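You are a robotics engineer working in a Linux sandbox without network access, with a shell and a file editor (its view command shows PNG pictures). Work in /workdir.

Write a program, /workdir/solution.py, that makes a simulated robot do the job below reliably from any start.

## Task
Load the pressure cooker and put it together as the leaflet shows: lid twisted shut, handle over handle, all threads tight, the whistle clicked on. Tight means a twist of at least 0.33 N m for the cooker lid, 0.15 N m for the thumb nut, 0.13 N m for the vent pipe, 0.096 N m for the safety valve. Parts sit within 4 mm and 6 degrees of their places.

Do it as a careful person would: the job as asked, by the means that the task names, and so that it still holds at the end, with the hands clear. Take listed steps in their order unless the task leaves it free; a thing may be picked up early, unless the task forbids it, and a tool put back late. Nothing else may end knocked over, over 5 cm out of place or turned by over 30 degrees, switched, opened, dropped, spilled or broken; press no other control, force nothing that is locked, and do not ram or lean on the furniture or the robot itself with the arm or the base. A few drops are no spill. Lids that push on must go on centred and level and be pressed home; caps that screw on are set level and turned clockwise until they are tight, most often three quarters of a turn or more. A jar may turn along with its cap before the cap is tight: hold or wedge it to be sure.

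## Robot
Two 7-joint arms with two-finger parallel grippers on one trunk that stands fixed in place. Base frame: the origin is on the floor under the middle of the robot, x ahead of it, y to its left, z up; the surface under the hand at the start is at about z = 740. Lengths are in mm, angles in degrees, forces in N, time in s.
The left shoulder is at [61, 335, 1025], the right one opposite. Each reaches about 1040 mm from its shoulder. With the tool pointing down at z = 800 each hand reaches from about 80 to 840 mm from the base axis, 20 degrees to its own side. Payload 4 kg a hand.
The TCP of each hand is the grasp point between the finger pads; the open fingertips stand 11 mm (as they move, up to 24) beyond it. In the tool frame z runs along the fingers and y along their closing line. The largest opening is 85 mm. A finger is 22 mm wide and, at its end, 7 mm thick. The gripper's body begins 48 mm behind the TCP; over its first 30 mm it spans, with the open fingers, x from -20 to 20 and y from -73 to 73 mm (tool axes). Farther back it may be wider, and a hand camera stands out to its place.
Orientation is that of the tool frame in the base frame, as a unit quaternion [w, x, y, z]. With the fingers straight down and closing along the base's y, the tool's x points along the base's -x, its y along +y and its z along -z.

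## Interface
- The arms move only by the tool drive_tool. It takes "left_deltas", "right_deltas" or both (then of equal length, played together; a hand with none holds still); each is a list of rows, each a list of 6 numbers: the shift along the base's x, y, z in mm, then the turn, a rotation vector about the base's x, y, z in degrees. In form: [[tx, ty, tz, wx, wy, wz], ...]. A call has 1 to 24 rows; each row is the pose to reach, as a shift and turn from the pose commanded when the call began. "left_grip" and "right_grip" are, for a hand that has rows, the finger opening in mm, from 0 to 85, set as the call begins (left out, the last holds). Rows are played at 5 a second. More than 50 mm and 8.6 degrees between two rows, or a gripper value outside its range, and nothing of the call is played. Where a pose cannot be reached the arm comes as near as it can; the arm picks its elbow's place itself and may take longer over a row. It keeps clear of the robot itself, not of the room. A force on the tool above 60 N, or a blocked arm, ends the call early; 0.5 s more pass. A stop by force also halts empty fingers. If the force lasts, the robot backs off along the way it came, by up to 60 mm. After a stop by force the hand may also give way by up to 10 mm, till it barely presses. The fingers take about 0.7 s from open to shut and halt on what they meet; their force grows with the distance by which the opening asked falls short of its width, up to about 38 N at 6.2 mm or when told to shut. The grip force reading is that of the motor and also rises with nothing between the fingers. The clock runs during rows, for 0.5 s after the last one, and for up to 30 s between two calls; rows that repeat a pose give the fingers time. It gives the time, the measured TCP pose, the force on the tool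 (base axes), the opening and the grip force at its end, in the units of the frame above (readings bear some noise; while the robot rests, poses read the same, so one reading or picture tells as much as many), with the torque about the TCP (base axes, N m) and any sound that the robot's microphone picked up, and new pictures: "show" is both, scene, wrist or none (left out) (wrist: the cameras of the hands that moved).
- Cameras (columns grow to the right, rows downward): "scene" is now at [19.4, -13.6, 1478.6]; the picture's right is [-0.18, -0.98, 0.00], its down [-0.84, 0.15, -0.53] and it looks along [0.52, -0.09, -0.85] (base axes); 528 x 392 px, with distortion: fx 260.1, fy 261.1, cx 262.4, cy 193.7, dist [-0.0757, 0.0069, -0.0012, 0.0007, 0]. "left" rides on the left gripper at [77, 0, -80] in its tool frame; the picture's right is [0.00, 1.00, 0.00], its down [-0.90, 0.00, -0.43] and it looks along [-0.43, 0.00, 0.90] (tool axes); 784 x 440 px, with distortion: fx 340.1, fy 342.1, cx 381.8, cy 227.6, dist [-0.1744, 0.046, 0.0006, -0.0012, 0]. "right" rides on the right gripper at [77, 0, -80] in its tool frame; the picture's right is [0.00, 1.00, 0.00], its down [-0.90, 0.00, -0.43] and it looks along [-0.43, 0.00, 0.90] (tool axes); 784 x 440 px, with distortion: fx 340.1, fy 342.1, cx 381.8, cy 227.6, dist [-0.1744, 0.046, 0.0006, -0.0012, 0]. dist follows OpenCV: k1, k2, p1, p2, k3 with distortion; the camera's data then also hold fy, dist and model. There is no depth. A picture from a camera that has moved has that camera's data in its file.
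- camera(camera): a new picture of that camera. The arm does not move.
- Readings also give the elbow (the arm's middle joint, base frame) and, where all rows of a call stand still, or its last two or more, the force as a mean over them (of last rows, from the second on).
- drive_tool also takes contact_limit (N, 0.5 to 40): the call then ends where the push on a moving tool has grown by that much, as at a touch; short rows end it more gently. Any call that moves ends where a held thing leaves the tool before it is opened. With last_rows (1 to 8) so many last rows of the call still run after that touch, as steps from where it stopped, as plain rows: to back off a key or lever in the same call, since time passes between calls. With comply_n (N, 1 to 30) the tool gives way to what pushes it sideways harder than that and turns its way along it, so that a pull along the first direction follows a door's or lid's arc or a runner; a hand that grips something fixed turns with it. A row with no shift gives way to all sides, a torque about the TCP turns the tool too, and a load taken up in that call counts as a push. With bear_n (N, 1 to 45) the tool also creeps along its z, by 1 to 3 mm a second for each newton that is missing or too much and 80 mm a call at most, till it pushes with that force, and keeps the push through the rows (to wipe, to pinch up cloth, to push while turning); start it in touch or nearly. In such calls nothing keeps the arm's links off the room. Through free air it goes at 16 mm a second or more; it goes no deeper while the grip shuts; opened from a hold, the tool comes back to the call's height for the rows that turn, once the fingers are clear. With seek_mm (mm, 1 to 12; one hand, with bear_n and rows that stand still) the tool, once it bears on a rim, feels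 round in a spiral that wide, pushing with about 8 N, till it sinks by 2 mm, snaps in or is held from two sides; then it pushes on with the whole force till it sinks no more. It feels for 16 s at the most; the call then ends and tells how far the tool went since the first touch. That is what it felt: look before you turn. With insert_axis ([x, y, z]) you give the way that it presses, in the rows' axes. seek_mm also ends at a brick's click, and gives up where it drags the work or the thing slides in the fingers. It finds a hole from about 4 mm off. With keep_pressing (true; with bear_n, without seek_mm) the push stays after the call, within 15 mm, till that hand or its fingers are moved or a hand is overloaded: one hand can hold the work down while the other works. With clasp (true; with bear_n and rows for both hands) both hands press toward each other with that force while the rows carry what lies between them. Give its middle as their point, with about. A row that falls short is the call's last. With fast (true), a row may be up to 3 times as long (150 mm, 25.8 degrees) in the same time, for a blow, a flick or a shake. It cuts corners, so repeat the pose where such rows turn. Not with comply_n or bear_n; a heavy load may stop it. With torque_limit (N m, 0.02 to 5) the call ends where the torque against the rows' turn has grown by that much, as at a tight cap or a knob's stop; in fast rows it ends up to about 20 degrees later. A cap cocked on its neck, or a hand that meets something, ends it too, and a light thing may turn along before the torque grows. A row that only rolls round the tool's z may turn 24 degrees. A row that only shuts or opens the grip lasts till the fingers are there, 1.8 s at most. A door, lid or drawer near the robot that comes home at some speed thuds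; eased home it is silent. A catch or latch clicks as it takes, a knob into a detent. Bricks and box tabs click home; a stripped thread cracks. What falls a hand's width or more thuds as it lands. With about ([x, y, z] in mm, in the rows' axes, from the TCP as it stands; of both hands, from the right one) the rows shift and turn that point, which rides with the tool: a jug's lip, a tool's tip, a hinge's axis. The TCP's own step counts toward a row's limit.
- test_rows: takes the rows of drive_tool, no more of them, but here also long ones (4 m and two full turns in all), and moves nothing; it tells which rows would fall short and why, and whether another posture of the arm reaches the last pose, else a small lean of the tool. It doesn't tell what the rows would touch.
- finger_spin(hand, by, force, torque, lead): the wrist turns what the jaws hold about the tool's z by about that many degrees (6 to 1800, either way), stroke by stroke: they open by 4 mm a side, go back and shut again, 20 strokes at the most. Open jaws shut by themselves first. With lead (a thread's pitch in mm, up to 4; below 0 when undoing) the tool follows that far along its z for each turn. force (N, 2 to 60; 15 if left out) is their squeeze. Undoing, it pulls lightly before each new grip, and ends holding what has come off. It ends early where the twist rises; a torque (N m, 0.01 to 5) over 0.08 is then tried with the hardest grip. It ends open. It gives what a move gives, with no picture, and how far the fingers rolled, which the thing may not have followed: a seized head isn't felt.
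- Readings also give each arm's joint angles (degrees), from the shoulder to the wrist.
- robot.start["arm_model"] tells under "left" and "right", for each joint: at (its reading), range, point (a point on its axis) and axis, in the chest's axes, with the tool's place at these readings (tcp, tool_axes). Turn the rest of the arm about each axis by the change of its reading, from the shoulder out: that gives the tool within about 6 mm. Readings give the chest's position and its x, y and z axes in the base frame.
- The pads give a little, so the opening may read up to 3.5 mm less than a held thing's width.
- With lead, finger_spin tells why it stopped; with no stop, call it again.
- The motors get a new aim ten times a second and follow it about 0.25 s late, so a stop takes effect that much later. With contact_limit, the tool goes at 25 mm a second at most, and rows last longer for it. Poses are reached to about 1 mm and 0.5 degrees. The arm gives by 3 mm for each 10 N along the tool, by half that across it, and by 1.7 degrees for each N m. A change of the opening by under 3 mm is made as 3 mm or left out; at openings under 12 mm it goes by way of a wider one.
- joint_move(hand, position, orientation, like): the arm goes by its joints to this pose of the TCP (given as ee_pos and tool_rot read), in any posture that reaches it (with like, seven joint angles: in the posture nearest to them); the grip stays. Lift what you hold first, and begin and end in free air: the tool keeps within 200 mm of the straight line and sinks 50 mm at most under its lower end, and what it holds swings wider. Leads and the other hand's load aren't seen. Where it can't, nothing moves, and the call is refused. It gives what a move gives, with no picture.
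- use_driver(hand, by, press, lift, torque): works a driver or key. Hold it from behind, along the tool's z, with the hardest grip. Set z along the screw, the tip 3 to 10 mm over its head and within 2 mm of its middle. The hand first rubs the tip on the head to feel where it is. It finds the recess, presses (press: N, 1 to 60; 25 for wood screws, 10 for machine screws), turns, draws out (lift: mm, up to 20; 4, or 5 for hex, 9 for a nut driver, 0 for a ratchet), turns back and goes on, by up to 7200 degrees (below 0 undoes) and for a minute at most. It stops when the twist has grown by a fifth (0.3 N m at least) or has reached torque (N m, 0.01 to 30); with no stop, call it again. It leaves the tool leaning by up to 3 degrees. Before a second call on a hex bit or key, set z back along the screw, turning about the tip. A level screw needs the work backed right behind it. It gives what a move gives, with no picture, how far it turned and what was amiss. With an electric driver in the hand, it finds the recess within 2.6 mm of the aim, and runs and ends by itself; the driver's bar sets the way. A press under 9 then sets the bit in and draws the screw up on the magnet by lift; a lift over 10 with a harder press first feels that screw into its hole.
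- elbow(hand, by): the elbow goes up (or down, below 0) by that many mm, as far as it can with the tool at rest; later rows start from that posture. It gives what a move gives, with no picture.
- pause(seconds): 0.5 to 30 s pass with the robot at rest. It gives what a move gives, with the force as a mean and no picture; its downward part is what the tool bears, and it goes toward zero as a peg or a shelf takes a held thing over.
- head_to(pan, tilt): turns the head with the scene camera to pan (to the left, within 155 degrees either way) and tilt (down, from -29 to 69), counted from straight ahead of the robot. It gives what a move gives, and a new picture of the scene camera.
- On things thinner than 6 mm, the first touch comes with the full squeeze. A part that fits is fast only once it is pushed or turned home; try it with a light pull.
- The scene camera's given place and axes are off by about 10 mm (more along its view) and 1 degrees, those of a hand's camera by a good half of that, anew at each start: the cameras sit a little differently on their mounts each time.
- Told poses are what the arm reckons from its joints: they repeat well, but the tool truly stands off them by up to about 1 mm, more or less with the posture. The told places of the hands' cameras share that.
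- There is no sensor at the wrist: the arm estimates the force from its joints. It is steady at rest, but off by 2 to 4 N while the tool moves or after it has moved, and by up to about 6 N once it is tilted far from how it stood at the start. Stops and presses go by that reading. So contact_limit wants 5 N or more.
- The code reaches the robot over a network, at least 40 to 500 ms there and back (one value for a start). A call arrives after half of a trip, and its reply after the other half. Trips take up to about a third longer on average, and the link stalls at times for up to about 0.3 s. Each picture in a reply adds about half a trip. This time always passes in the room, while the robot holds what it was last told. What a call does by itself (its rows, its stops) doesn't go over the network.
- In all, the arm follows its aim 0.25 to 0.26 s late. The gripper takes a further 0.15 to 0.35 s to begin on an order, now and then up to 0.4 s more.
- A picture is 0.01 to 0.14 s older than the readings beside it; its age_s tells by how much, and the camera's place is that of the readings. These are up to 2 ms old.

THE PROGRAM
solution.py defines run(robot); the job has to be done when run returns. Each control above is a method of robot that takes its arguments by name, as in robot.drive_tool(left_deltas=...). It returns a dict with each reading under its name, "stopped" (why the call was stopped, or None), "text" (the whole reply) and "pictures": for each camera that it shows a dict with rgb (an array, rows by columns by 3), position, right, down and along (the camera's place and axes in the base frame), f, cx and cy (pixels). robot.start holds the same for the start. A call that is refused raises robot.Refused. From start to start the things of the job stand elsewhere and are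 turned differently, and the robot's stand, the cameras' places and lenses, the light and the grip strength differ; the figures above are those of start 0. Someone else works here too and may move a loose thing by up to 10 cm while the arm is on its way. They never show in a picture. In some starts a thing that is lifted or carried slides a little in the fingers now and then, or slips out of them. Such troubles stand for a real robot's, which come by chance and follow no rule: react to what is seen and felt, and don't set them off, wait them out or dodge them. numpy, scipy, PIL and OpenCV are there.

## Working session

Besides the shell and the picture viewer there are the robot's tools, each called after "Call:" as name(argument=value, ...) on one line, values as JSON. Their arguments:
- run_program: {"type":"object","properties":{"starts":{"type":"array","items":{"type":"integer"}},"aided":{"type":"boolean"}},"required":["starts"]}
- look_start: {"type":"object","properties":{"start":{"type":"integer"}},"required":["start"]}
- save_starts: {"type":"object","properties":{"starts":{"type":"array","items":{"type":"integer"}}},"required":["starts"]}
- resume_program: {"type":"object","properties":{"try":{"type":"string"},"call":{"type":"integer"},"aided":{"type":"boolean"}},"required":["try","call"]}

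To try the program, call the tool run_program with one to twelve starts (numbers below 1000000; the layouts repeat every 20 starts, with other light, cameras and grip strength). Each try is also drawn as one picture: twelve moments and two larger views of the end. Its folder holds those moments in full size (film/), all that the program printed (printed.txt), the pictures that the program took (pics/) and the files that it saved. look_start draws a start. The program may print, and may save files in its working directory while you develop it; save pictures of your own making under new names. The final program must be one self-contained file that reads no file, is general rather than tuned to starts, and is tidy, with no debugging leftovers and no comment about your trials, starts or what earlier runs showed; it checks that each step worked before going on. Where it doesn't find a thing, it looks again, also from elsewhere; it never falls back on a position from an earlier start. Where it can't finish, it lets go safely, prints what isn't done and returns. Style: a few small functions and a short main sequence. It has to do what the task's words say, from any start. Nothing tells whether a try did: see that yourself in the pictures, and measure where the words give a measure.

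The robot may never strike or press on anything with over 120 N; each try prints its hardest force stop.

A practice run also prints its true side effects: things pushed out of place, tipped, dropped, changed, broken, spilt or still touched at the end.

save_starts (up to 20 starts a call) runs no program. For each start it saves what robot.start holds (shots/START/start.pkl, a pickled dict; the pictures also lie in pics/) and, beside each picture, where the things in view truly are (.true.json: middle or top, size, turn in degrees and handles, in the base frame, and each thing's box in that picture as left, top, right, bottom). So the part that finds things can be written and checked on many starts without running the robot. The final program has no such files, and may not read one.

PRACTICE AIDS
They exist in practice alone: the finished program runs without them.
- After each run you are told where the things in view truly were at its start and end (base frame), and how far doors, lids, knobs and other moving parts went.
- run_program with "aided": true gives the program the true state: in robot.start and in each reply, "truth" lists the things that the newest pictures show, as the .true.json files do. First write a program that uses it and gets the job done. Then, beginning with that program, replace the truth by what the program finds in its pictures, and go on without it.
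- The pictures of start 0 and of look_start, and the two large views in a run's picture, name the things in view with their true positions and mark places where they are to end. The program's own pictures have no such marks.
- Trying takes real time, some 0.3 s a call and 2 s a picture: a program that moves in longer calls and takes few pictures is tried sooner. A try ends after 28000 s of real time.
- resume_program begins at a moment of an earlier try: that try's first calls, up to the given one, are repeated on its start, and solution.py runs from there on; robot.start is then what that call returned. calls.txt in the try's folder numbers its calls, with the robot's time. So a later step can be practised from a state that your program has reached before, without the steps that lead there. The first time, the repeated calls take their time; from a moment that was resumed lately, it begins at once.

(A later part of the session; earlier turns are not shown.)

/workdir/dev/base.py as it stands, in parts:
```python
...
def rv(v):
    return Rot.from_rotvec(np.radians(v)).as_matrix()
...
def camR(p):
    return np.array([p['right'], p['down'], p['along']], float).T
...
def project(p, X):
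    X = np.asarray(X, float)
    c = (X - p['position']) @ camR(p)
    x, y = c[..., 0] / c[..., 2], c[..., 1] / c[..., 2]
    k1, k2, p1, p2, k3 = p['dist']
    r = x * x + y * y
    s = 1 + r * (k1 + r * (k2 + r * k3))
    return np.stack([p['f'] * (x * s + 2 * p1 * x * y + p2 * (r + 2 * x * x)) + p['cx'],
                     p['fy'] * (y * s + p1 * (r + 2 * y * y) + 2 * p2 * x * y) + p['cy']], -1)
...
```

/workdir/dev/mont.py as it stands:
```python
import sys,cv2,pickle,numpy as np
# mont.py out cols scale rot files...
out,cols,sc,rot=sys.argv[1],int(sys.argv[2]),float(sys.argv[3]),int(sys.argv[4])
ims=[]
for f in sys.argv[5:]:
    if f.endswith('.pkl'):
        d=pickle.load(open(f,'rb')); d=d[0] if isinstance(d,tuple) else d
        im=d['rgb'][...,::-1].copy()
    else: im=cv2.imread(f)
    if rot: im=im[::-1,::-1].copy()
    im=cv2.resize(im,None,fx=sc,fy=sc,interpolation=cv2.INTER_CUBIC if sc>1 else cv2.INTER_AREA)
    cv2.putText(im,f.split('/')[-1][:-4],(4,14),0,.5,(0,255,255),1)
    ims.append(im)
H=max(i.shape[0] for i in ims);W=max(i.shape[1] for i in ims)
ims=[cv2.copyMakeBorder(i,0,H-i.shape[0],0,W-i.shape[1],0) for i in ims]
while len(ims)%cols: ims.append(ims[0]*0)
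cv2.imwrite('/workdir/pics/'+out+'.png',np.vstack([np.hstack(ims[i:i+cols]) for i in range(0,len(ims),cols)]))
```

```bash
cd /workdir/dev
cat > v0.py <<'EOF'
from base import *
from scipy.optimize import least_squares
np.set_printoptions(precision=2, suppress=True, linewidth=200)

def ring(r, z, side=0, at=(0, 0)):
    a = np.linspace(0, 2 * np.pi, int(16 + r), endpoint=False)
    c, s, o = np.cos(a), np.sin(a), 0 * a
    return np.c_[r * c + at[0], r * s + at[1], o + z, -s, c, o, side * c, side * s, o]
def drum(r, z0, z1, at=(0, 0)):
    return np.r_[ring(r, z1, -1, at), ring(r, z0, 1, at)]
def line(a, b, face=(0, 0, 0)):
    a, b = np.array(a, float), np.array(b, float)
    L = np.linalg.norm(b - a); n = max(4, int(L / 4))
    t = (np.arange(n)[:, None] + .5) / n
    return np.c_[a + t * (b - a), np.tile((b - a) / L, (n, 1)), np.tile(face, (n, 1))]
def poseR(x):
    return rv([x[3], x[4], 0]) @ rv([0, 0, x[5]])

class View:
    def __init__(s, pic, src='cam'):
        s.pic = pic
        s.img = cv2.GaussianBlur(np.sqrt(pic['rgb'].astype(np.float32) / 255), (0, 0), .7)
        s.R0, s.p0 = Rot.from_matrix(camR(pic)).as_matrix(), np.array(pic['position'], float)
        M = rv([0, -25.5, 0]) @ np.array([[0, -1, 0], [1, 0, 0], [0, 0, 1.]])
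        if src != 'cam':
            p, R = pic[src]
            s.R0, s.p0 = R @ M, p + R @ [77, 0, -80]
        s.mount(np.zeros(6))
        s.free = np.ones(s.img.shape[:2], np.uint8)
        w = pic.get('width', 85) / 2; tip = 24 - 13 * (w / 42.5) ** 2.3
        for sg in (-1, 1):
            for box in ([(x, sg * y, z) for x in (-14, 14) for y in (w - 3, w + 10) for z in (tip + 3, tip - 42)],
                        [(x, sg * y, z) for x in (-20, 20) for y, z in ((w - 3, tip - 36), (w + 28, tip - 36), (5, -55), (75, -55))]):
                c = (np.array(box, float) - [77, 0, -80]) @ M
                uv = c[:, :2] / c[:, 2:]; uv = uv * (1 - .12 * np.minimum((uv ** 2).sum(1, keepdims=True), 1.5)) * pic['f'] + [pic['cx'], pic['cy']]
                cv2.fillConvexPoly(s.free, cv2.convexHull(uv.astype(np.int32)), 0)
    def mount(s, m):
        s.R, s.p = s.R0 @ rv(m[3:]), s.p0 + s.R0 @ m[:3]
    def px(s, X):
        c = (X - s.p) @ s.R; p = s.pic
        x, y = c[..., 0] / c[..., 2], c[..., 1] / c[..., 2]
        k1, k2, p1, p2, k3 = p['dist']
        r = x * x + y * y
        g = 1 + r * (k1 + r * (k2 + r * k3))
        return np.stack([p['f'] * (x * g + 2 * p1 * x * y + p2 * (r + 2 * x * x)) + p['cx'],
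                         p['fy'] * (y * g + p1 * (r + 2 * y * y) + 2 * p2 * x * y) + p['cy']], -1)
    def at(s, uv, img=None, inter=cv2.INTER_LINEAR):
        return cv2.remap(s.img if img is None else img, uv.astype(np.float32), None, inter)
    def seen(s, model, x):
        R = poseR(x); P = model[:, :3] @ R.T + x[:3]
        uv = s.px(P); t = s.px(P + .1 * model[:, 3:6] @ R.T) - uv
        n = t[:, ::-1] * [1, -1] / np.linalg.norm(t, axis=1, keepdims=True)
        ok = (((s.p - P) * (model[:, 6:9] @ R.T)).sum(1) >= 0) & (uv > 8).all(1) & (uv < np.array(s.img.shape[1::-1]) - 8).all(1) & ((P - s.p) @ s.R[:, 2] > 20)
        ok &= s.at(uv[None], s.free, cv2.INTER_NEAREST)[0] > 0
        return ok, uv, n
    def edges(s, model, x, reach):
        ok, uv, n = s.seen(model, x)
        i = np.flatnonzero(ok)
        if not len(i): return i, uv[i], n[i], np.zeros(0)
        uv, n = uv[i], n[i]
        d = np.arange(-reach - 1, reach + 1.01, .5)
        prof = sum(s.at(uv[:, None] + d[None, :, None] * n[:, None] + k * (n[:, ::-1] * [1, -1])[:, None], inter=cv2.INTER_CUBIC) for k in (-1.5, 0, 1.5)) / 3
        g = np.linalg.norm(prof[:, 2:] - prof[:, :-2], axis=2); d = d[1:-1]
        peak = (g[:, 1:-1] >= g[:, :-2]) & (g[:, 1:-1] >= g[:, 2:])
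        sc = g[:, 1:-1] * peak * np.exp(-.7 * (d[1:-1] / reach) ** 2)
        k = sc.argmax(1) + 1; j = np.arange(len(k))
        a, b, c = g[j, k - 1], g[j, k], g[j, k + 1]
        off = d[k] + .25 * np.clip((a - c) / np.minimum(a - 2 * b + c, -1e-6), -1, 1)
        return i, uv + off[:, None] * n, n, np.clip(b / .04 - .25, 0, 1) * (sc.max(1) > 0)

def fit(models, X, sig, views, reaches=(8, 4, 2, 2), mount=None, msig=(6, 6, 6, .7, .7, .7)):
    X0 = np.array(X, float); X = X0.copy(); sig = np.array(sig, float) * np.ones_like(X0)
    fr = sig > 0; nm = 0 if mount is None else 6
    z = np.r_[X[fr], [] if mount is None else mount]
    def put(z):
        X[fr] = z[:len(z) - nm]
        if nm:
            for v in views: v.mount(z[-6:])
    for reach in reaches:
        put(z)
        E = [(v, k, *v.edges(m, X[k], reach)) for v in views for k, m in enumerate(models)]
        def raw(z):
            put(z); Rs = [poseR(x) for x in X]
            return [((v.px(models[k][i, :3] @ Rs[k].T + X[k, :3]) - uv) * n).sum(1) for v, k, i, uv, n, w in E]
        W = np.concatenate([e[-1] for e in E]); c = reach / 4
        def res(z):
            r = np.concatenate(raw(z))
            return np.r_[W * np.sign(r) * c * np.sqrt(np.log1p((r / c) ** 2)), (X - X0)[fr] / sig[fr], z[len(z) - nm:] / msig[:nm]]
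        z = least_squares(res, z, max_nfev=12, x_scale='jac').x
    r = raw(z)
    q = np.array([[(w * (abs(e) < 1)).sum(), len(e), np.median(abs(e)) if len(e) else 0] for e, (*_, w) in zip(r, E)]).reshape(len(views), len(models), 3)
    return X.copy(), z[len(z) - nm:], q

def draw(v, models, X, sc=2, im=None):
    if im is None: im = cv2.resize(v.pic['rgb'][..., ::-1], None, fx=sc, fy=sc, interpolation=cv2.INTER_CUBIC)
    for m, x in zip(models, X):
        ok, uv, n = v.seen(m, np.array(x, float))
        for p in (uv[ok] + .5) * sc - .5: cv2.circle(im, tuple(np.round(p * 16).astype(int)), 12, (0, 255, 0), -1, cv2.LINE_AA, 4)
    return im
def load(s, n, src='cam', run='007'):
    p, t = pickle.load(open(f'/workdir/runs/{run}_start{s}/{n}.pkl', 'rb'))
    return View(p, src), t
EOF
cat > t1.py <<'EOF'
from v0 import *
import time
M = {'gasket': np.r_[drum(87, 0, 7)], 'ring trivet': ring(55.5, 17, -1), 'dal pan': ring(55.5, 43, -1), 'rice pan': ring(55.5, 43, -1),
     'fibre washer': drum(12.5, 0, 3), 'thumb nut': np.r_[ring(12.5, 13, -1), ring(3.3, 13)], 'pan cover': ring(56, 4, -1), 'cooker lid': ring(92, 14, -1)}
for s in (0, 6, 19):
  for h, names in (('left', ['fibre washer', 'thumb nut', 'pan cover']), ('right', ['gasket', 'ring trivet', 'dal pan', 'rice pan'])):
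    for src in ('cam', 'tcp', 'cmd'):
        V = [load(s, f'{h}_cal{i}', src)[0] for i in range(7)]
        T = [t for t in load(s, f'{h}_cal0')[1] if t['name'] in names]
        X = [[*t['centre'][:2], t['foot_top_z'][0], 0, 0, 0] for t in T]
        t0 = time.time()
        Y, m, q = fit([M[t['name']] for t in T], X, [20, 20, 2, 0, 0, 0], V, (16, 10, 6, 4, 2, 2), np.zeros(6))
        print(s, h, src, m, 'inl', q[..., 0].sum() / q[..., 1].sum(), 'med', np.median(q[..., 2], 1), 'dX', (Y - X)[:, :3].mean(0), '%.1fs' % (time.time() - t0))
    if s == 0:
        cv2.imwrite(f'../pics/{h}.png', draw(V[2], [M[t['name']] for t in T], Y))
EOF
python3 t1.py
```

```text
0 left cam [-4.94  1.18  0.88  0.32 -0.05 -0.21] inl 0.6919190236160043 med [0.85 0.56 0.78 0.54 0.61 0.69 0.66] dX [-0.52  0.93 -0.66] 1.9s
0 left tcp [-2.59  0.89 -0.26  0.24 -0.58 -0.12] inl 0.579060394184713 med [0.79 0.65 1.   0.85 0.93 0.58 0.9 ] dX [-0.7   0.66 -1.01] 1.8s
0 left cmd [-5.34  0.76  0.92  0.23  0.06 -0.35] inl 0.5225085331376191 med [0.87 0.67 0.78 1.23 1.29 0.59 1.01] dX [-0.47  0.75 -1.94] 1.9s
0 right cam [-0.05 -2.93 -5.   -0.42  0.1  -0.69] inl 0.8672886633444294 med [0.28 0.43 0.35 0.32 0.38 0.21 0.29] dX [ 1.02 -0.47 -0.63] 1.2s
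0 right tcp [-0.42 -3.28 -4.58 -0.49  0.15 -0.65] inl 0.833476734424823 med [0.49 0.44 0.28 0.41 0.33 0.24 0.46] dX [ 0.58 -0.43 -2.03] 1.2s
0 right cmd [-0.72 -2.95 -3.78 -0.37  0.23 -0.75] inl 0.8294076185960036 med [0.66 0.49 0.52 0.49 0.56 0.28 0.46] dX [ 0.54  0.15 -2.59] 1.3s
6 left cam [-1.36  7.42  0.54 -0.02  0.11 -0.77] inl 0.7692919185549714 med [0.7  0.48 0.59 0.5  0.52 0.42 0.46] dX [-0.44  1.19  0.77] 1.7s
6 left tcp [ 0.35  7.53  1.83  0.11 -0.26 -0.77] inl 0.7123702293218568 med [0.65 0.7  0.57 0.59 0.56 0.48 0.63] dX [-0.54  0.89 -0.18] 1.8s
6 left cmd [-1.11  7.21  0.21 -0.16  0.05 -0.56] inl 0.7438991481929906 med [0.62 0.36 0.53 0.57 0.53 0.5  0.67] dX [-0.93  1.67  1.26] 1.8s
6 right cam [-4.57 -0.65  7.34 -0.01 -0.04  0.17] inl 0.8628837322366649 med [0.41 0.31 0.24 0.22 0.23 0.17 0.39] dX [-0.38 -1.04  0.06] 1.4s
6 right tcp [-4.51  0.48  7.33  0.16 -0.22  0.76] inl 0.7237661955478907 med [0.74 0.79 0.35 0.33 0.33 0.69 0.43] dX [-0.29 -0.83  0.01] 1.4s
6 right cmd [-2.93 -1.36  7.03  0.01 -0.6   1.06] inl 0.8353415583221006 med [0.48 0.47 0.19 0.41 0.27 0.45 0.49] dX [-0.31 -0.54 -1.07] 1.4s
19 left cam [ 4.12 -0.66 11.85  0.45  0.55 -0.05] inl 0.5252768475456483 med [0.78 0.6  0.61 0.64 0.75 0.77 0.88] dX [-0.33 -1.46 -1.22] 1.8s
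19 left tcp [ 4.75 -1.13 12.52  0.41  0.52 -0.4 ] inl 0.5115245256699301 med [0.91 0.73 0.76 0.67 0.71 0.81 0.96] dX [-0.22 -2.31 -1.34] 1.9s
19 left cmd [ 3.83 -1.33 10.74  0.36  0.66 -0.26] inl 0.5140164544684889 med [0.74 0.49 0.66 0.8  0.85 0.93 0.92] dX [-0.75 -2.29 -0.54] 1.9s
19 right cam [-3.79  1.38 -1.26 -0.66 -0.52 -0.39] inl 0.8397170243696733 med [0.28 0.43 0.3  0.25 0.37 0.27 0.53] dX [ 0.84  0.3  -0.43] 1.4s
19 right tcp [-4.35  1.74 -0.79 -0.53 -0.49 -0.01] inl 0.8168845225141772 med [0.4  0.45 0.49 0.32 0.41 0.28 0.54] dX [ 0.33 -0.08 -1.78] 1.4s
19 right cmd [-2.44  0.97 -1.91 -0.71 -0.94  0.19] inl 0.7668564193581948 med [0.66 0.62 0.51 0.47 0.31 0.46 0.54] dX [ 0.54  0.16 -1.25] 1.4s
```

```bash
cd /workdir/dev; cat > t2.py <<'EOF'
from v0 import *
# mount from the hole edges and washers' outlines only, then sweep (r, z) for circles about each axis
def sweep(V, x, rs, zs, side):
    out = np.zeros((len(zs), len(rs)))
    for v in V:
        for i, z in enumerate(zs):
            for j, r in enumerate(rs):
                m = ring(r, z, side)
                ok, uv, n = v.seen(m, x)
                if ok.sum() < 3: continue
                g = v.at(np.stack([uv[ok] + .5 * n[ok], uv[ok] - .5 * n[ok]]))
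                out[i, j] += np.minimum(np.linalg.norm(g[0] - g[1], axis=1), .12).mean()
    return out / len(V)
if __name__ == '__main__':
    M = {'fibre washer': np.r_[drum(12.5, 0, 3)], 'thumb nut': np.r_[ring(3.3, 13)], 'pan cover': ring(56, 4, -1)}
    s = 0; names = list(M)
    V = [load(s, f'left_cal{i}')[0] for i in range(7)] + [load(s, f'left_{n}')[0] for n in ('nut', 'valve', 'cover')]
    T = [t for t in load(s, 'left_cal0')[1] if t['name'] in names]
    X = [[*t['centre'][:2], t['foot_top_z'][0], 0, 0, 0] for t in T]
    Y, m, q = fit([M[t['name']] for t in T], X, [20, 20, 2, 0, 0, 0], V, (16, 10, 6, 4, 2, 2), np.zeros(6))
    print(m, Y, np.median(q[..., 2], 0))
    im = draw(V[7], [M[t['name']] for t in T], Y, 3)
    cv2.imwrite('../pics/a.png', im[100:1100, 300:2100])
EOF
python3 t2.py
```

```text
[-2.86  0.29  3.57  0.23 -0.5   0.06] [[354.18 150.11 746.26   0.     0.     0.  ]
 [307.88 352.54 751.53   0.     0.     0.  ]
 [312.24 299.61 750.14   0.     0.     0.  ]
 [364.4  343.73 742.05   0.     0.     0.  ]
 [365.02 300.41 738.04   0.     0.     0.  ]] [0.29 1.07 0.91 0.68 1.58]
```

View /workdir/pics/a.png

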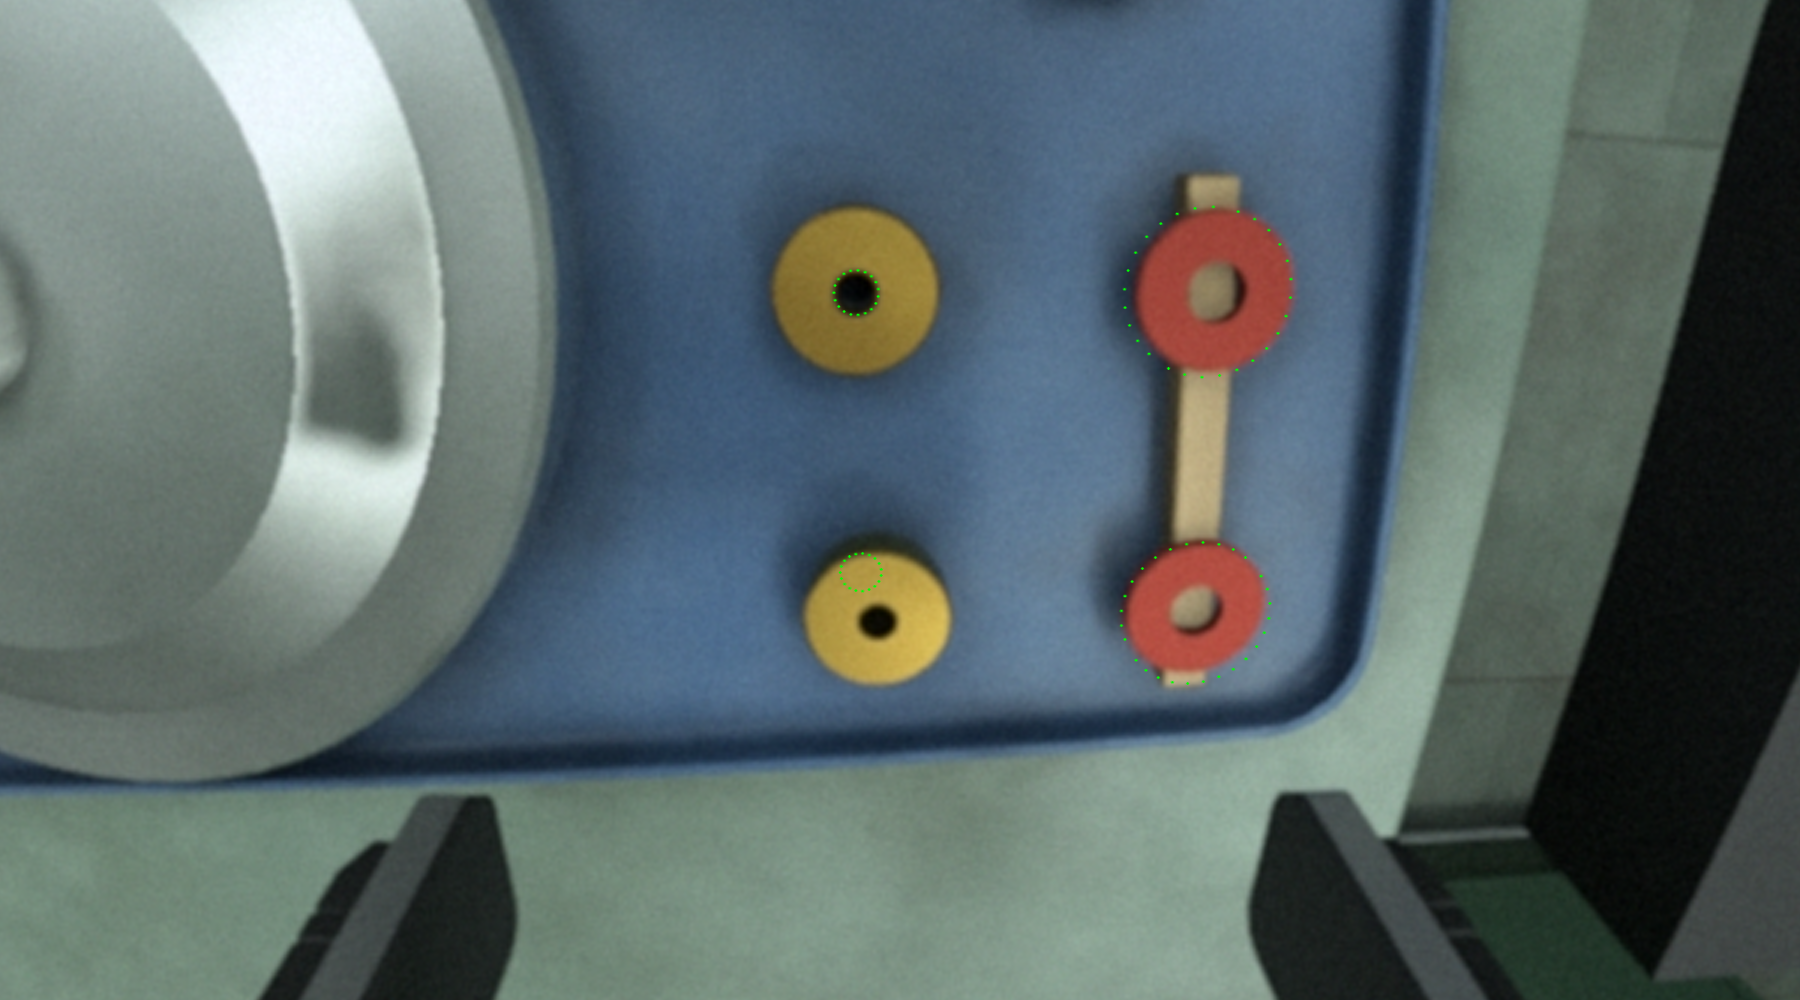

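```bash
cd /workdir/dev; cat > t3.py <<'EOF'
from v0 import *
rows=[]
for nm, pic in (('vent pipe','right_pipe'),('vent pipe','right_cal2'),('whistle weight','right_weight'),('safety valve','left_valve')):
    r=[]
    for s in (0,6,12,18,19,7):
        v,T=load(s,pic); t=[t for t in T if t['name']==nm][0]
        u=v.px(np.array(t['centre'],float)).astype(int)
        c=cv2.getRectSubPix(v.pic['rgb'][...,::-1].copy(),(100,100),(float(u[0]),float(u[1])))
        r.append(cv2.resize(c,None,fx=3,fy=3,interpolation=cv2.INTER_CUBIC))
    rows.append(np.hstack(r))
cv2.imwrite('../pics/a.png',np.vstack(rows))
EOF
python3 t3.py; R=../runs/007_start; python3 mont.py b 2 1 0 ${R}6/left_lid.pkl ${R}19/left_lid0.pkl ${R}18/left_handle.pkl ${R}19/left_handle.pkl ${R}12/left_pot0.pkl ${R}18/right_pot1.pkl
```

```text
(no output)
```

View /workdir/pics/a.png

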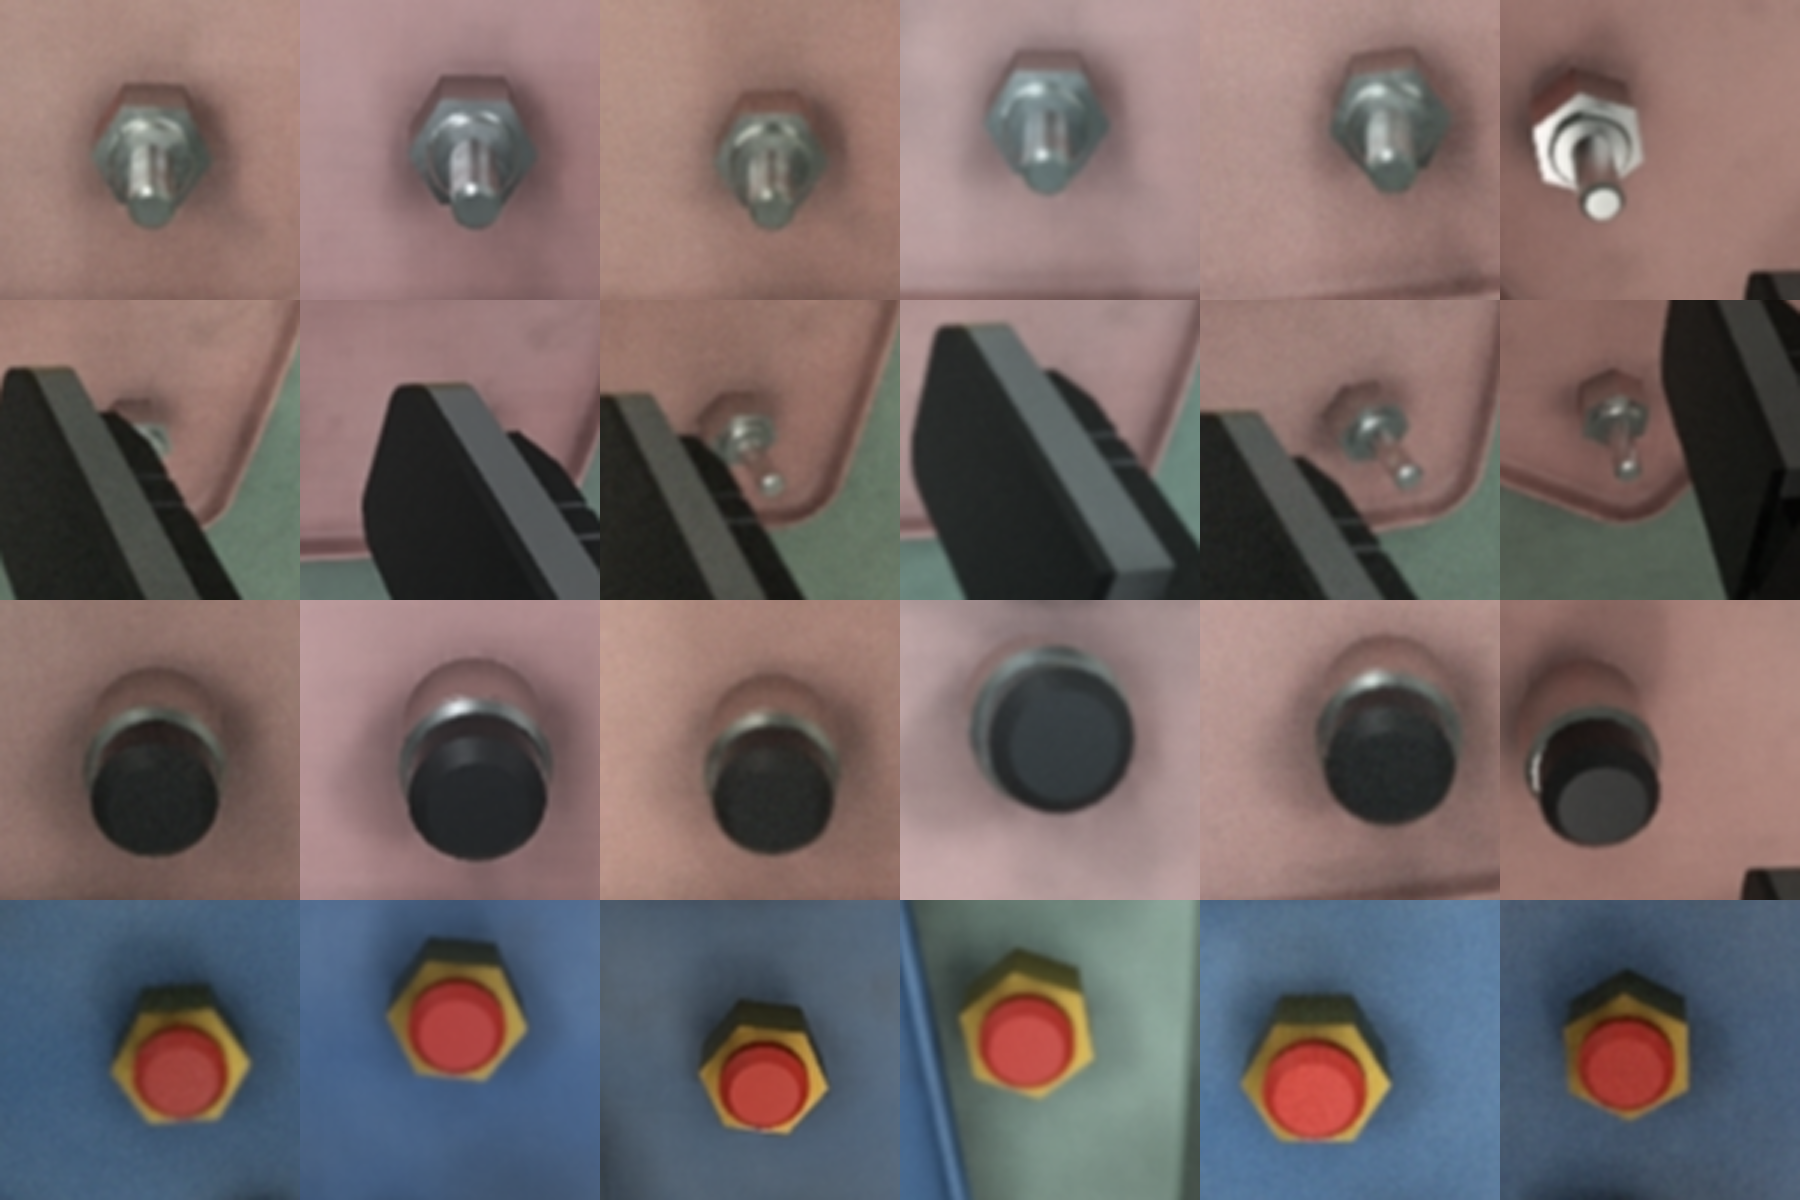

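View /workdir/pics/b.png

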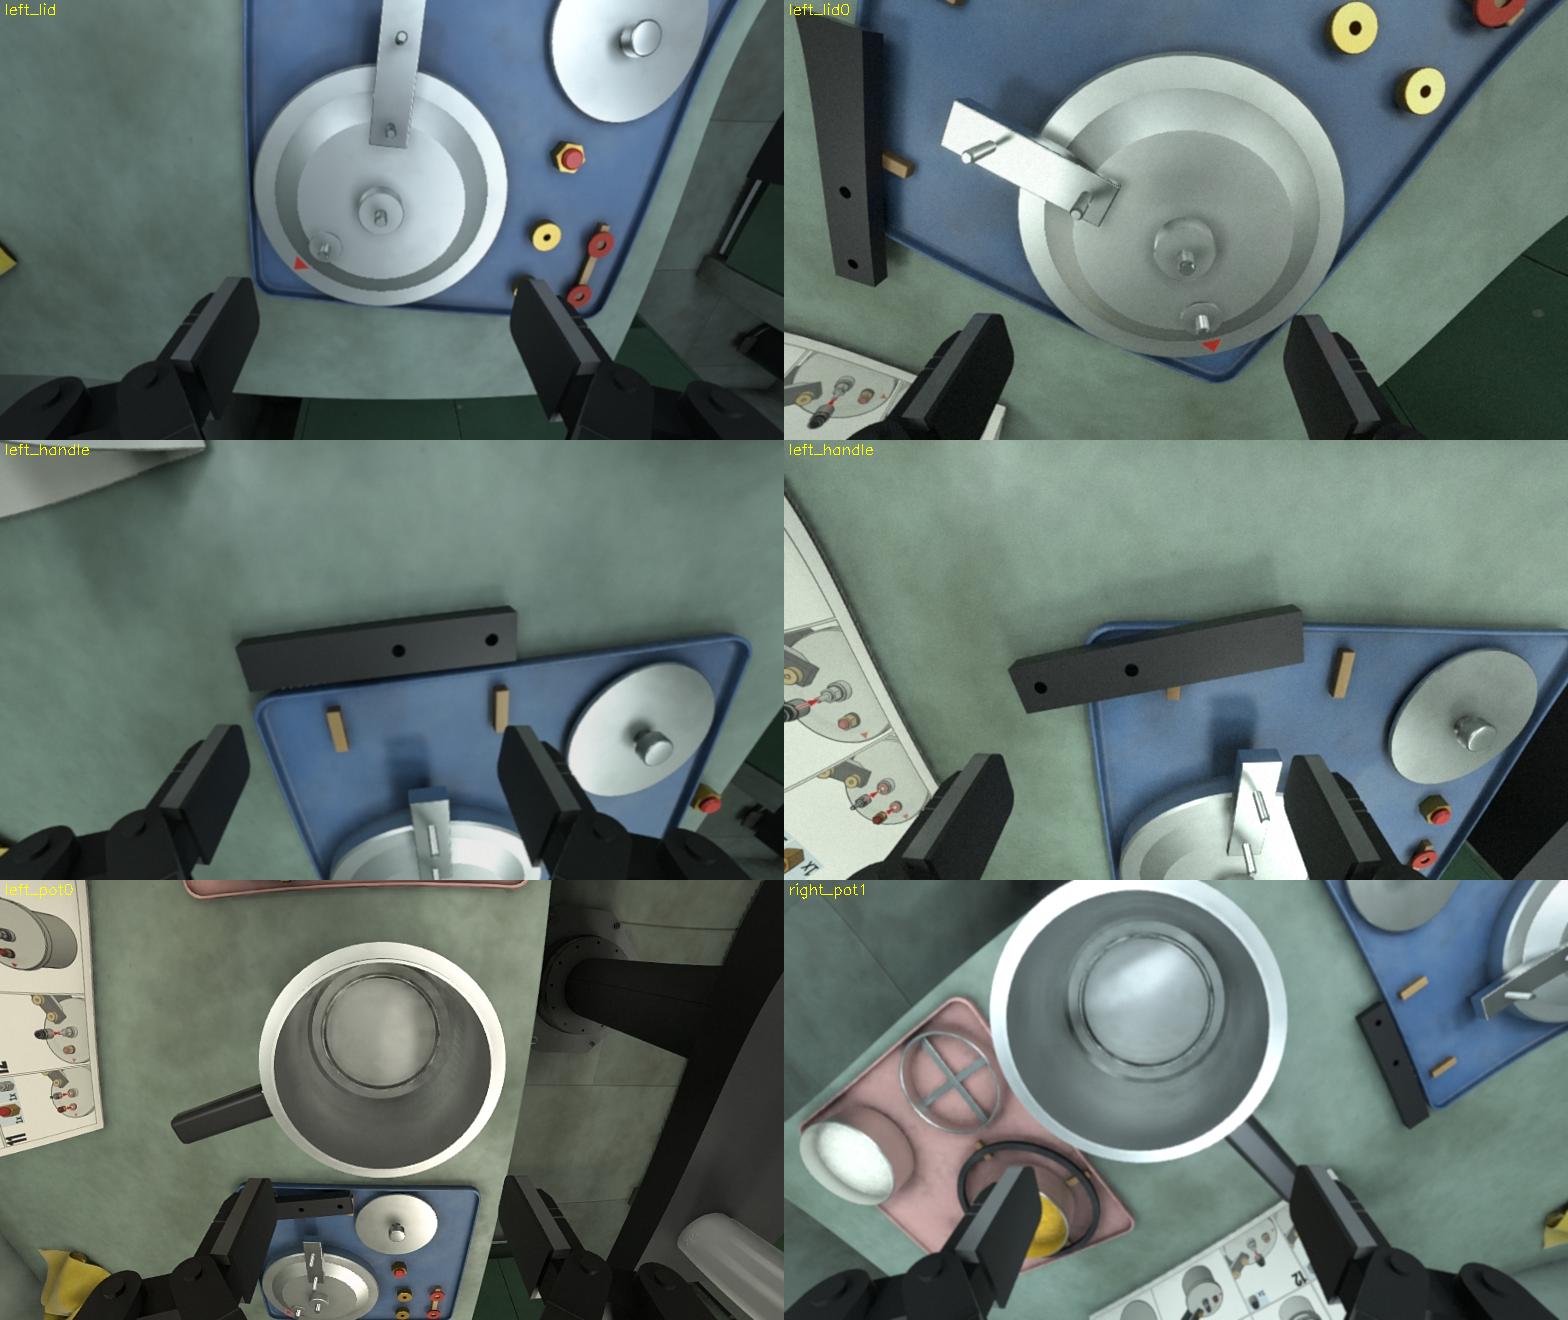

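```bash
cd /workdir/dev; cat > t4.py <<'EOF'
from v0 import *
from scipy import ndimage as ndi
def blobcal(s, names, run='007'):
    V = [load(s, n, run=run)[0] for n in names]
    T = load(s, names[0], run=run)[1]
    pts = [(np.array([*t['centre'][:2], t['foot_top_z'][1] - .5]), t['name']) for t in T if t['name'] in ('thumb nut', 'fibre washer')]
    obs = []
    for v in V:
        R, G, B = np.moveaxis(cv2.GaussianBlur(v.pic['rgb'].astype(np.float32), (0, 0), .6), 2, 0)
        for k, (P, n) in enumerate(pts):
            u = v.px(P)
            if not (30 < u[0] < 750 and 30 < u[1] < 410): continue
            m = (R - np.maximum(G, B)) / R > .35 if n[0] == 'f' else (np.minimum(R, G) - B) / R > .25
            lab, N = ndi.label(ndi.binary_fill_holes(m) & ~m if n[0] == 't' else ndi.binary_fill_holes(m))
            if n[0] == 't':
                m2 = m & (R > 50); lab, N = ndi.label(ndi.binary_fill_holes(m2) & (R < 55))
            if not N: continue
            c = np.array(ndi.center_of_mass(lab > 0, lab, range(1, N + 1)))[:, ::-1]; ar = ndi.sum(lab > 0, lab, range(1, N + 1))
            d = np.linalg.norm(c - u, axis=1) + 1000 * (ar < 12)
            i = d.argmin()
            if d[i] < 28 and v.free[int(c[i][1]) - 12:int(c[i][1]) + 12, int(c[i][0]) - 12:int(c[i][0]) + 12].all(): obs.append((v, k, c[i]))
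    P0 = np.array([p for p, n in pts])
    def res(z):
        for v in V: v.mount(z[:6])
        P = z[6:].reshape(-1, 3)
        return np.concatenate([v.px(P[k]) - c for v, k, c in obs])
    r = least_squares(res, np.r_[np.zeros(6), P0.ravel()], loss='soft_l1', f_scale=.5)
    return V, r.x[:6], r.x[6:].reshape(-1, 3), P0, res(r.x)
def dims(V, x, r, z, side=0, at=(0, 0), reaches=(5, 3, 2), xy=False):
    q = np.array([r, z, *at], float); n = len(ring(r, z))
    def mod(q):
        m = ring(r, q[1], side); m[:, :2] = m[:, :2] * q[0] / r + q[2:]; return m
    for reach in reaches:
        E = [(v, *v.edges(mod(q), x, reach)) for v in V]
        def res(y):
            q[:len(y)] = y; P = mod(q)[:, :3] @ poseR(x).T + x[:3]
            return np.concatenate([w * ((v.px(P[i]) - uv) * nn).sum(1) for v, i, uv, nn, w in E])
        o = least_squares(res, q[:4 if xy else 2].copy(), loss='cauchy', f_scale=.5)
    return q.round(2), round(np.median(abs(o.fun)), 2)
if __name__ == '__main__':
    for s in (0, 6, 18, 19, 7):
        V, m, P, P0, r = blobcal(s, [f'left_cal{i}' for i in range(7)] + ['left_nut', 'left_valve', 'left_cover', 'left_lid', 'left_lid0', 'left_lid1'])
        print(s, m, 'med', np.median(abs(r)), 'rms', r.std(), len(r), (P - P0).ravel())
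        pickle.dump(m, open(f'mount_left{s}.pkl', 'wb'))
        x = np.r_[P[0, :2], P0[0, 2] - 2.5, 0, 0, 0]
        print('  washer', dims(V, x, 12, 2.5, -1), dims(V, x, 12, 0, 1), dims(V, x, 4.7, 2.5, 1))
        x = np.r_[P[3, :2], 744, 0, 0, 0]
        print('  nut', dims(V, x, 12, 12, -1), dims(V, x, 12, 12, 1), dims(V, x, 3.2, 12, 1))
        T = {t['name']: t for t in load(s, 'left_cal0')[1]}
        x = np.r_[T['pan cover']['centre'][:2], 744, 0, 0, 0]
        print('  cover', dims(V, x, 55.5, 6, -1, xy=1), dims(V, x, 55.5, 6, 0, xy=1), dims(V, x, 11, 24, -1, xy=1))
        t = T['cooker lid']; a = t['yaw'] + 90
        x = np.r_[np.array(t['centre'][:2]) - 18 * np.array([np.cos(np.radians(a)), np.sin(np.radians(a))]), 744, 0, 0, a]
        print('  lid', dims(V, x, 92, 16, -1, xy=1, reaches=(8, 5, 3, 2)), dims(V, x, 74, 21, 0, xy=1, reaches=(10, 8, 5, 3, 2)), dims(V, x, 57, 30, 0, xy=1, reaches=(10, 8, 5, 3, 2)), dims(V, x, 15, 43, 0, xy=1))
EOF
python3 t4.py
```

```text
0 [-4.01  0.23  4.71  0.23 -0.3   0.2 ] med 0.18718172007908151 rms 3.6423158087474503 70 [ 0.36  0.32 -1.86  0.69  0.5  -2.02  0.44  0.94 -0.61  0.65  0.92 -0.06]
  washer (array([11.7,  2.3,  0. ,  0. ]), np.float64(0.29)) (array([12.  ,  2.12,  0.  ,  0.  ]), np.float64(0.36)) (array([4.17, 2.02, 0.  , 0.  ]), np.float64(0.31))
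  nut (array([11.67, 12.27,  0.  ,  0.  ]), np.float64(0.19)) (array([11.58, 11.43,  0.  ,  0.  ]), np.float64(0.2)) (array([ 2.5 , 12.81,  0.  ,  0.  ]), np.float64(0.38))
  cover (array([55.24,  7.51,  0.38,  0.9 ]), np.float64(0.23)) (array([55.35,  7.19,  0.37,  0.89]), np.float64(0.21)) (array([10.47, 24.16, -0.08,  0.26]), np.float64(0.37))
  lid (array([88.99, 18.12, -0.6 ,  0.37]), np.float64(0.31)) (array([74.78, 17.74, -0.58,  0.47]), np.float64(0.15)) (array([56.84, 26.87, -0.57,  0.48]), np.float64(0.17)) (array([14.09, 38.71, -0.58,  0.39]), np.float64(0.19))
6 [-1.    6.28  6.53 -0.03  0.01 -0.6 ] med 0.17313337352327096 rms 0.28859394303095054 92 [ 0.51  0.24 -0.78  0.5  -0.28 -1.13  1.03  0.2   0.8   0.91  0.44  0.86]
  washer (array([11.87,  2.86,  0.  ,  0.  ]), np.float64(0.25)) (array([12.06,  3.19,  0.  ,  0.  ]), np.float64(0.3)) (array([4.25, 3.05, 0.  , 0.  ]), np.float64(0.32))
  nut (array([11.53, 13.4 ,  0.  ,  0.  ]), np.float64(0.21)) (array([11.54, 12.29,  0.  ,  0.  ]), np.float64(0.22)) (array([ 2.73, 13.9 ,  0.  ,  0.  ]), np.float64(0.27))
  cover (array([55.14,  8.21,  0.33,  0.28]), np.float64(0.16)) (array([55.25,  7.94,  0.33,  0.28]), np.float64(0.17)) (array([10.9 , 25.17,  0.39,  0.36]), np.float64(0.16))
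  lid (array([89.15, 18.75,  0.08,  0.79]), np.float64(0.22)) (array([74.97, 18.4 ,  0.15,  0.8 ]), np.float64(0.11)) (array([56.94, 27.45,  0.18,  0.75]), np.float64(0.12)) (array([14.01, 39.05,  0.19,  0.77]), np.float64(0.18))
18 [ 2.82  4.06  5.67 -0.19  0.03 -0.1 ] med 0.1503033537500187 rms 0.23234567742402576 70 [ 0.49  0.92 -1.37  0.78  0.45 -1.33  0.35  0.01  1.19  0.69  0.88  0.67]
  washer (array([11.8 ,  2.77,  0.  ,  0.  ]), np.float64(0.29)) (array([12.04,  2.8 ,  0.  ,  0.  ]), np.float64(0.32)) (array([4.21, 2.66, 0.  , 0.  ]), np.float64(0.29))
  nut (array([11.63, 13.08,  0.  ,  0.  ]), np.float64(0.17)) (array([11.47, 12.05,  0.  ,  0.  ]), np.float64(0.18)) (array([ 2.52, 13.49,  0.  ,  0.  ]), np.float64(0.17))
  cover (array([55.22,  7.93,  0.48,  0.52]), np.float64(0.21)) (array([55.18,  7.99,  0.5 ,  0.56]), np.float64(0.2)) (array([10.22, 26.08,  0.07,  0.4 ]), np.float64(0.23))
  lid (array([89.02, 18.78, -0.78, -0.11]), np.float64(0.27)) (array([74.82, 18.44, -0.77, -0.06]), np.float64(0.12)) (array([56.87, 27.44, -0.74, -0.  ]), np.float64(0.14)) (array([14.02, 39.06, -0.73, -0.01]), np.float64(0.24))
19 [ 5.   -2.39 16.21  0.21  0.34  0.1 ] med 0.20734118921104283 rms 3.717252330158443 88 [ 0.31  0.49 -1.4   0.19  0.45 -1.4   0.33  0.34  0.02  0.08  0.34  0.  ]
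  washer (array([11.89,  2.52,  0.  ,  0.  ]), np.float64(0.2)) (array([12. ,  2.7,  0. ,  0. ]), np.float64(0.31)) (array([4.19, 2.6 , 0.  , 0.  ]), np.float64(0.27))
  nut (array([11.63, 12.62,  0.  ,  0.  ]), np.float64(0.22)) (array([11.44, 11.55,  0.  ,  0.  ]), np.float64(0.24)) (array([ 2.82, 13.14,  0.  ,  0.  ]), np.float64(0.34))
  cover (array([55.29,  7.6 , -0.39,  0.09]), np.float64(0.21)) (array([55.29,  7.58, -0.36,  0.12]), np.float64(0.23)) (array([10.64, 25.23, -0.39,  0.28]), np.float64(0.27))
  lid (array([89.04, 18.59,  0.17,  0.05]), np.float64(0.19)) (array([74.98, 18.16,  0.17,  0.12]), np.float64(0.12)) (array([56.98, 27.08,  0.17,  0.15]), np.float64(0.17)) (array([14.07, 38.88,  0.19,  0.12]), np.float64(0.22))
7 [ 6.44  0.18  6.24  0.19 -0.7  -0.04] med 0.2726654633094654 rms 0.490544803897166 92 [-0.76 -0.02 -2.17 -0.49  0.47 -2.71 -0.28  0.26 -0.95 -0.12  0.48 -0.88]
  washer (array([11.93,  1.34,  0.  ,  0.  ]), np.float64(0.39)) (array([11.91,  1.36,  0.  ,  0.  ]), np.float64(0.38)) (array([3.69, 0.7 , 0.  , 0.  ]), np.float64(0.28))
  nut (array([11.63, 11.38,  0.  ,  0.  ]), np.float64(0.33)) (array([11.45, 10.48,  0.  ,  0.  ]), np.float64(0.38)) (array([ 2.72, 11.79,  0.  ,  0.  ]), np.float64(0.32))
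  cover (array([55.27,  6.26, -0.77,  0.16]), np.float64(0.28)) (array([55.23,  6.36, -0.76,  0.17]), np.float64(0.24)) (array([10.57, 24.19, -0.69,  0.13]), np.float64(0.33))
  lid (array([89.1 , 16.97,  0.69, -0.75]), np.float64(0.45)) (array([74.9 , 16.8 ,  0.66, -0.75]), np.float64(0.26)) (array([56.89, 25.63,  0.64, -0.72]), np.float64(0.32)) (array([14.1 , 37.66,  0.74, -0.85]), np.float64(0.26))
```

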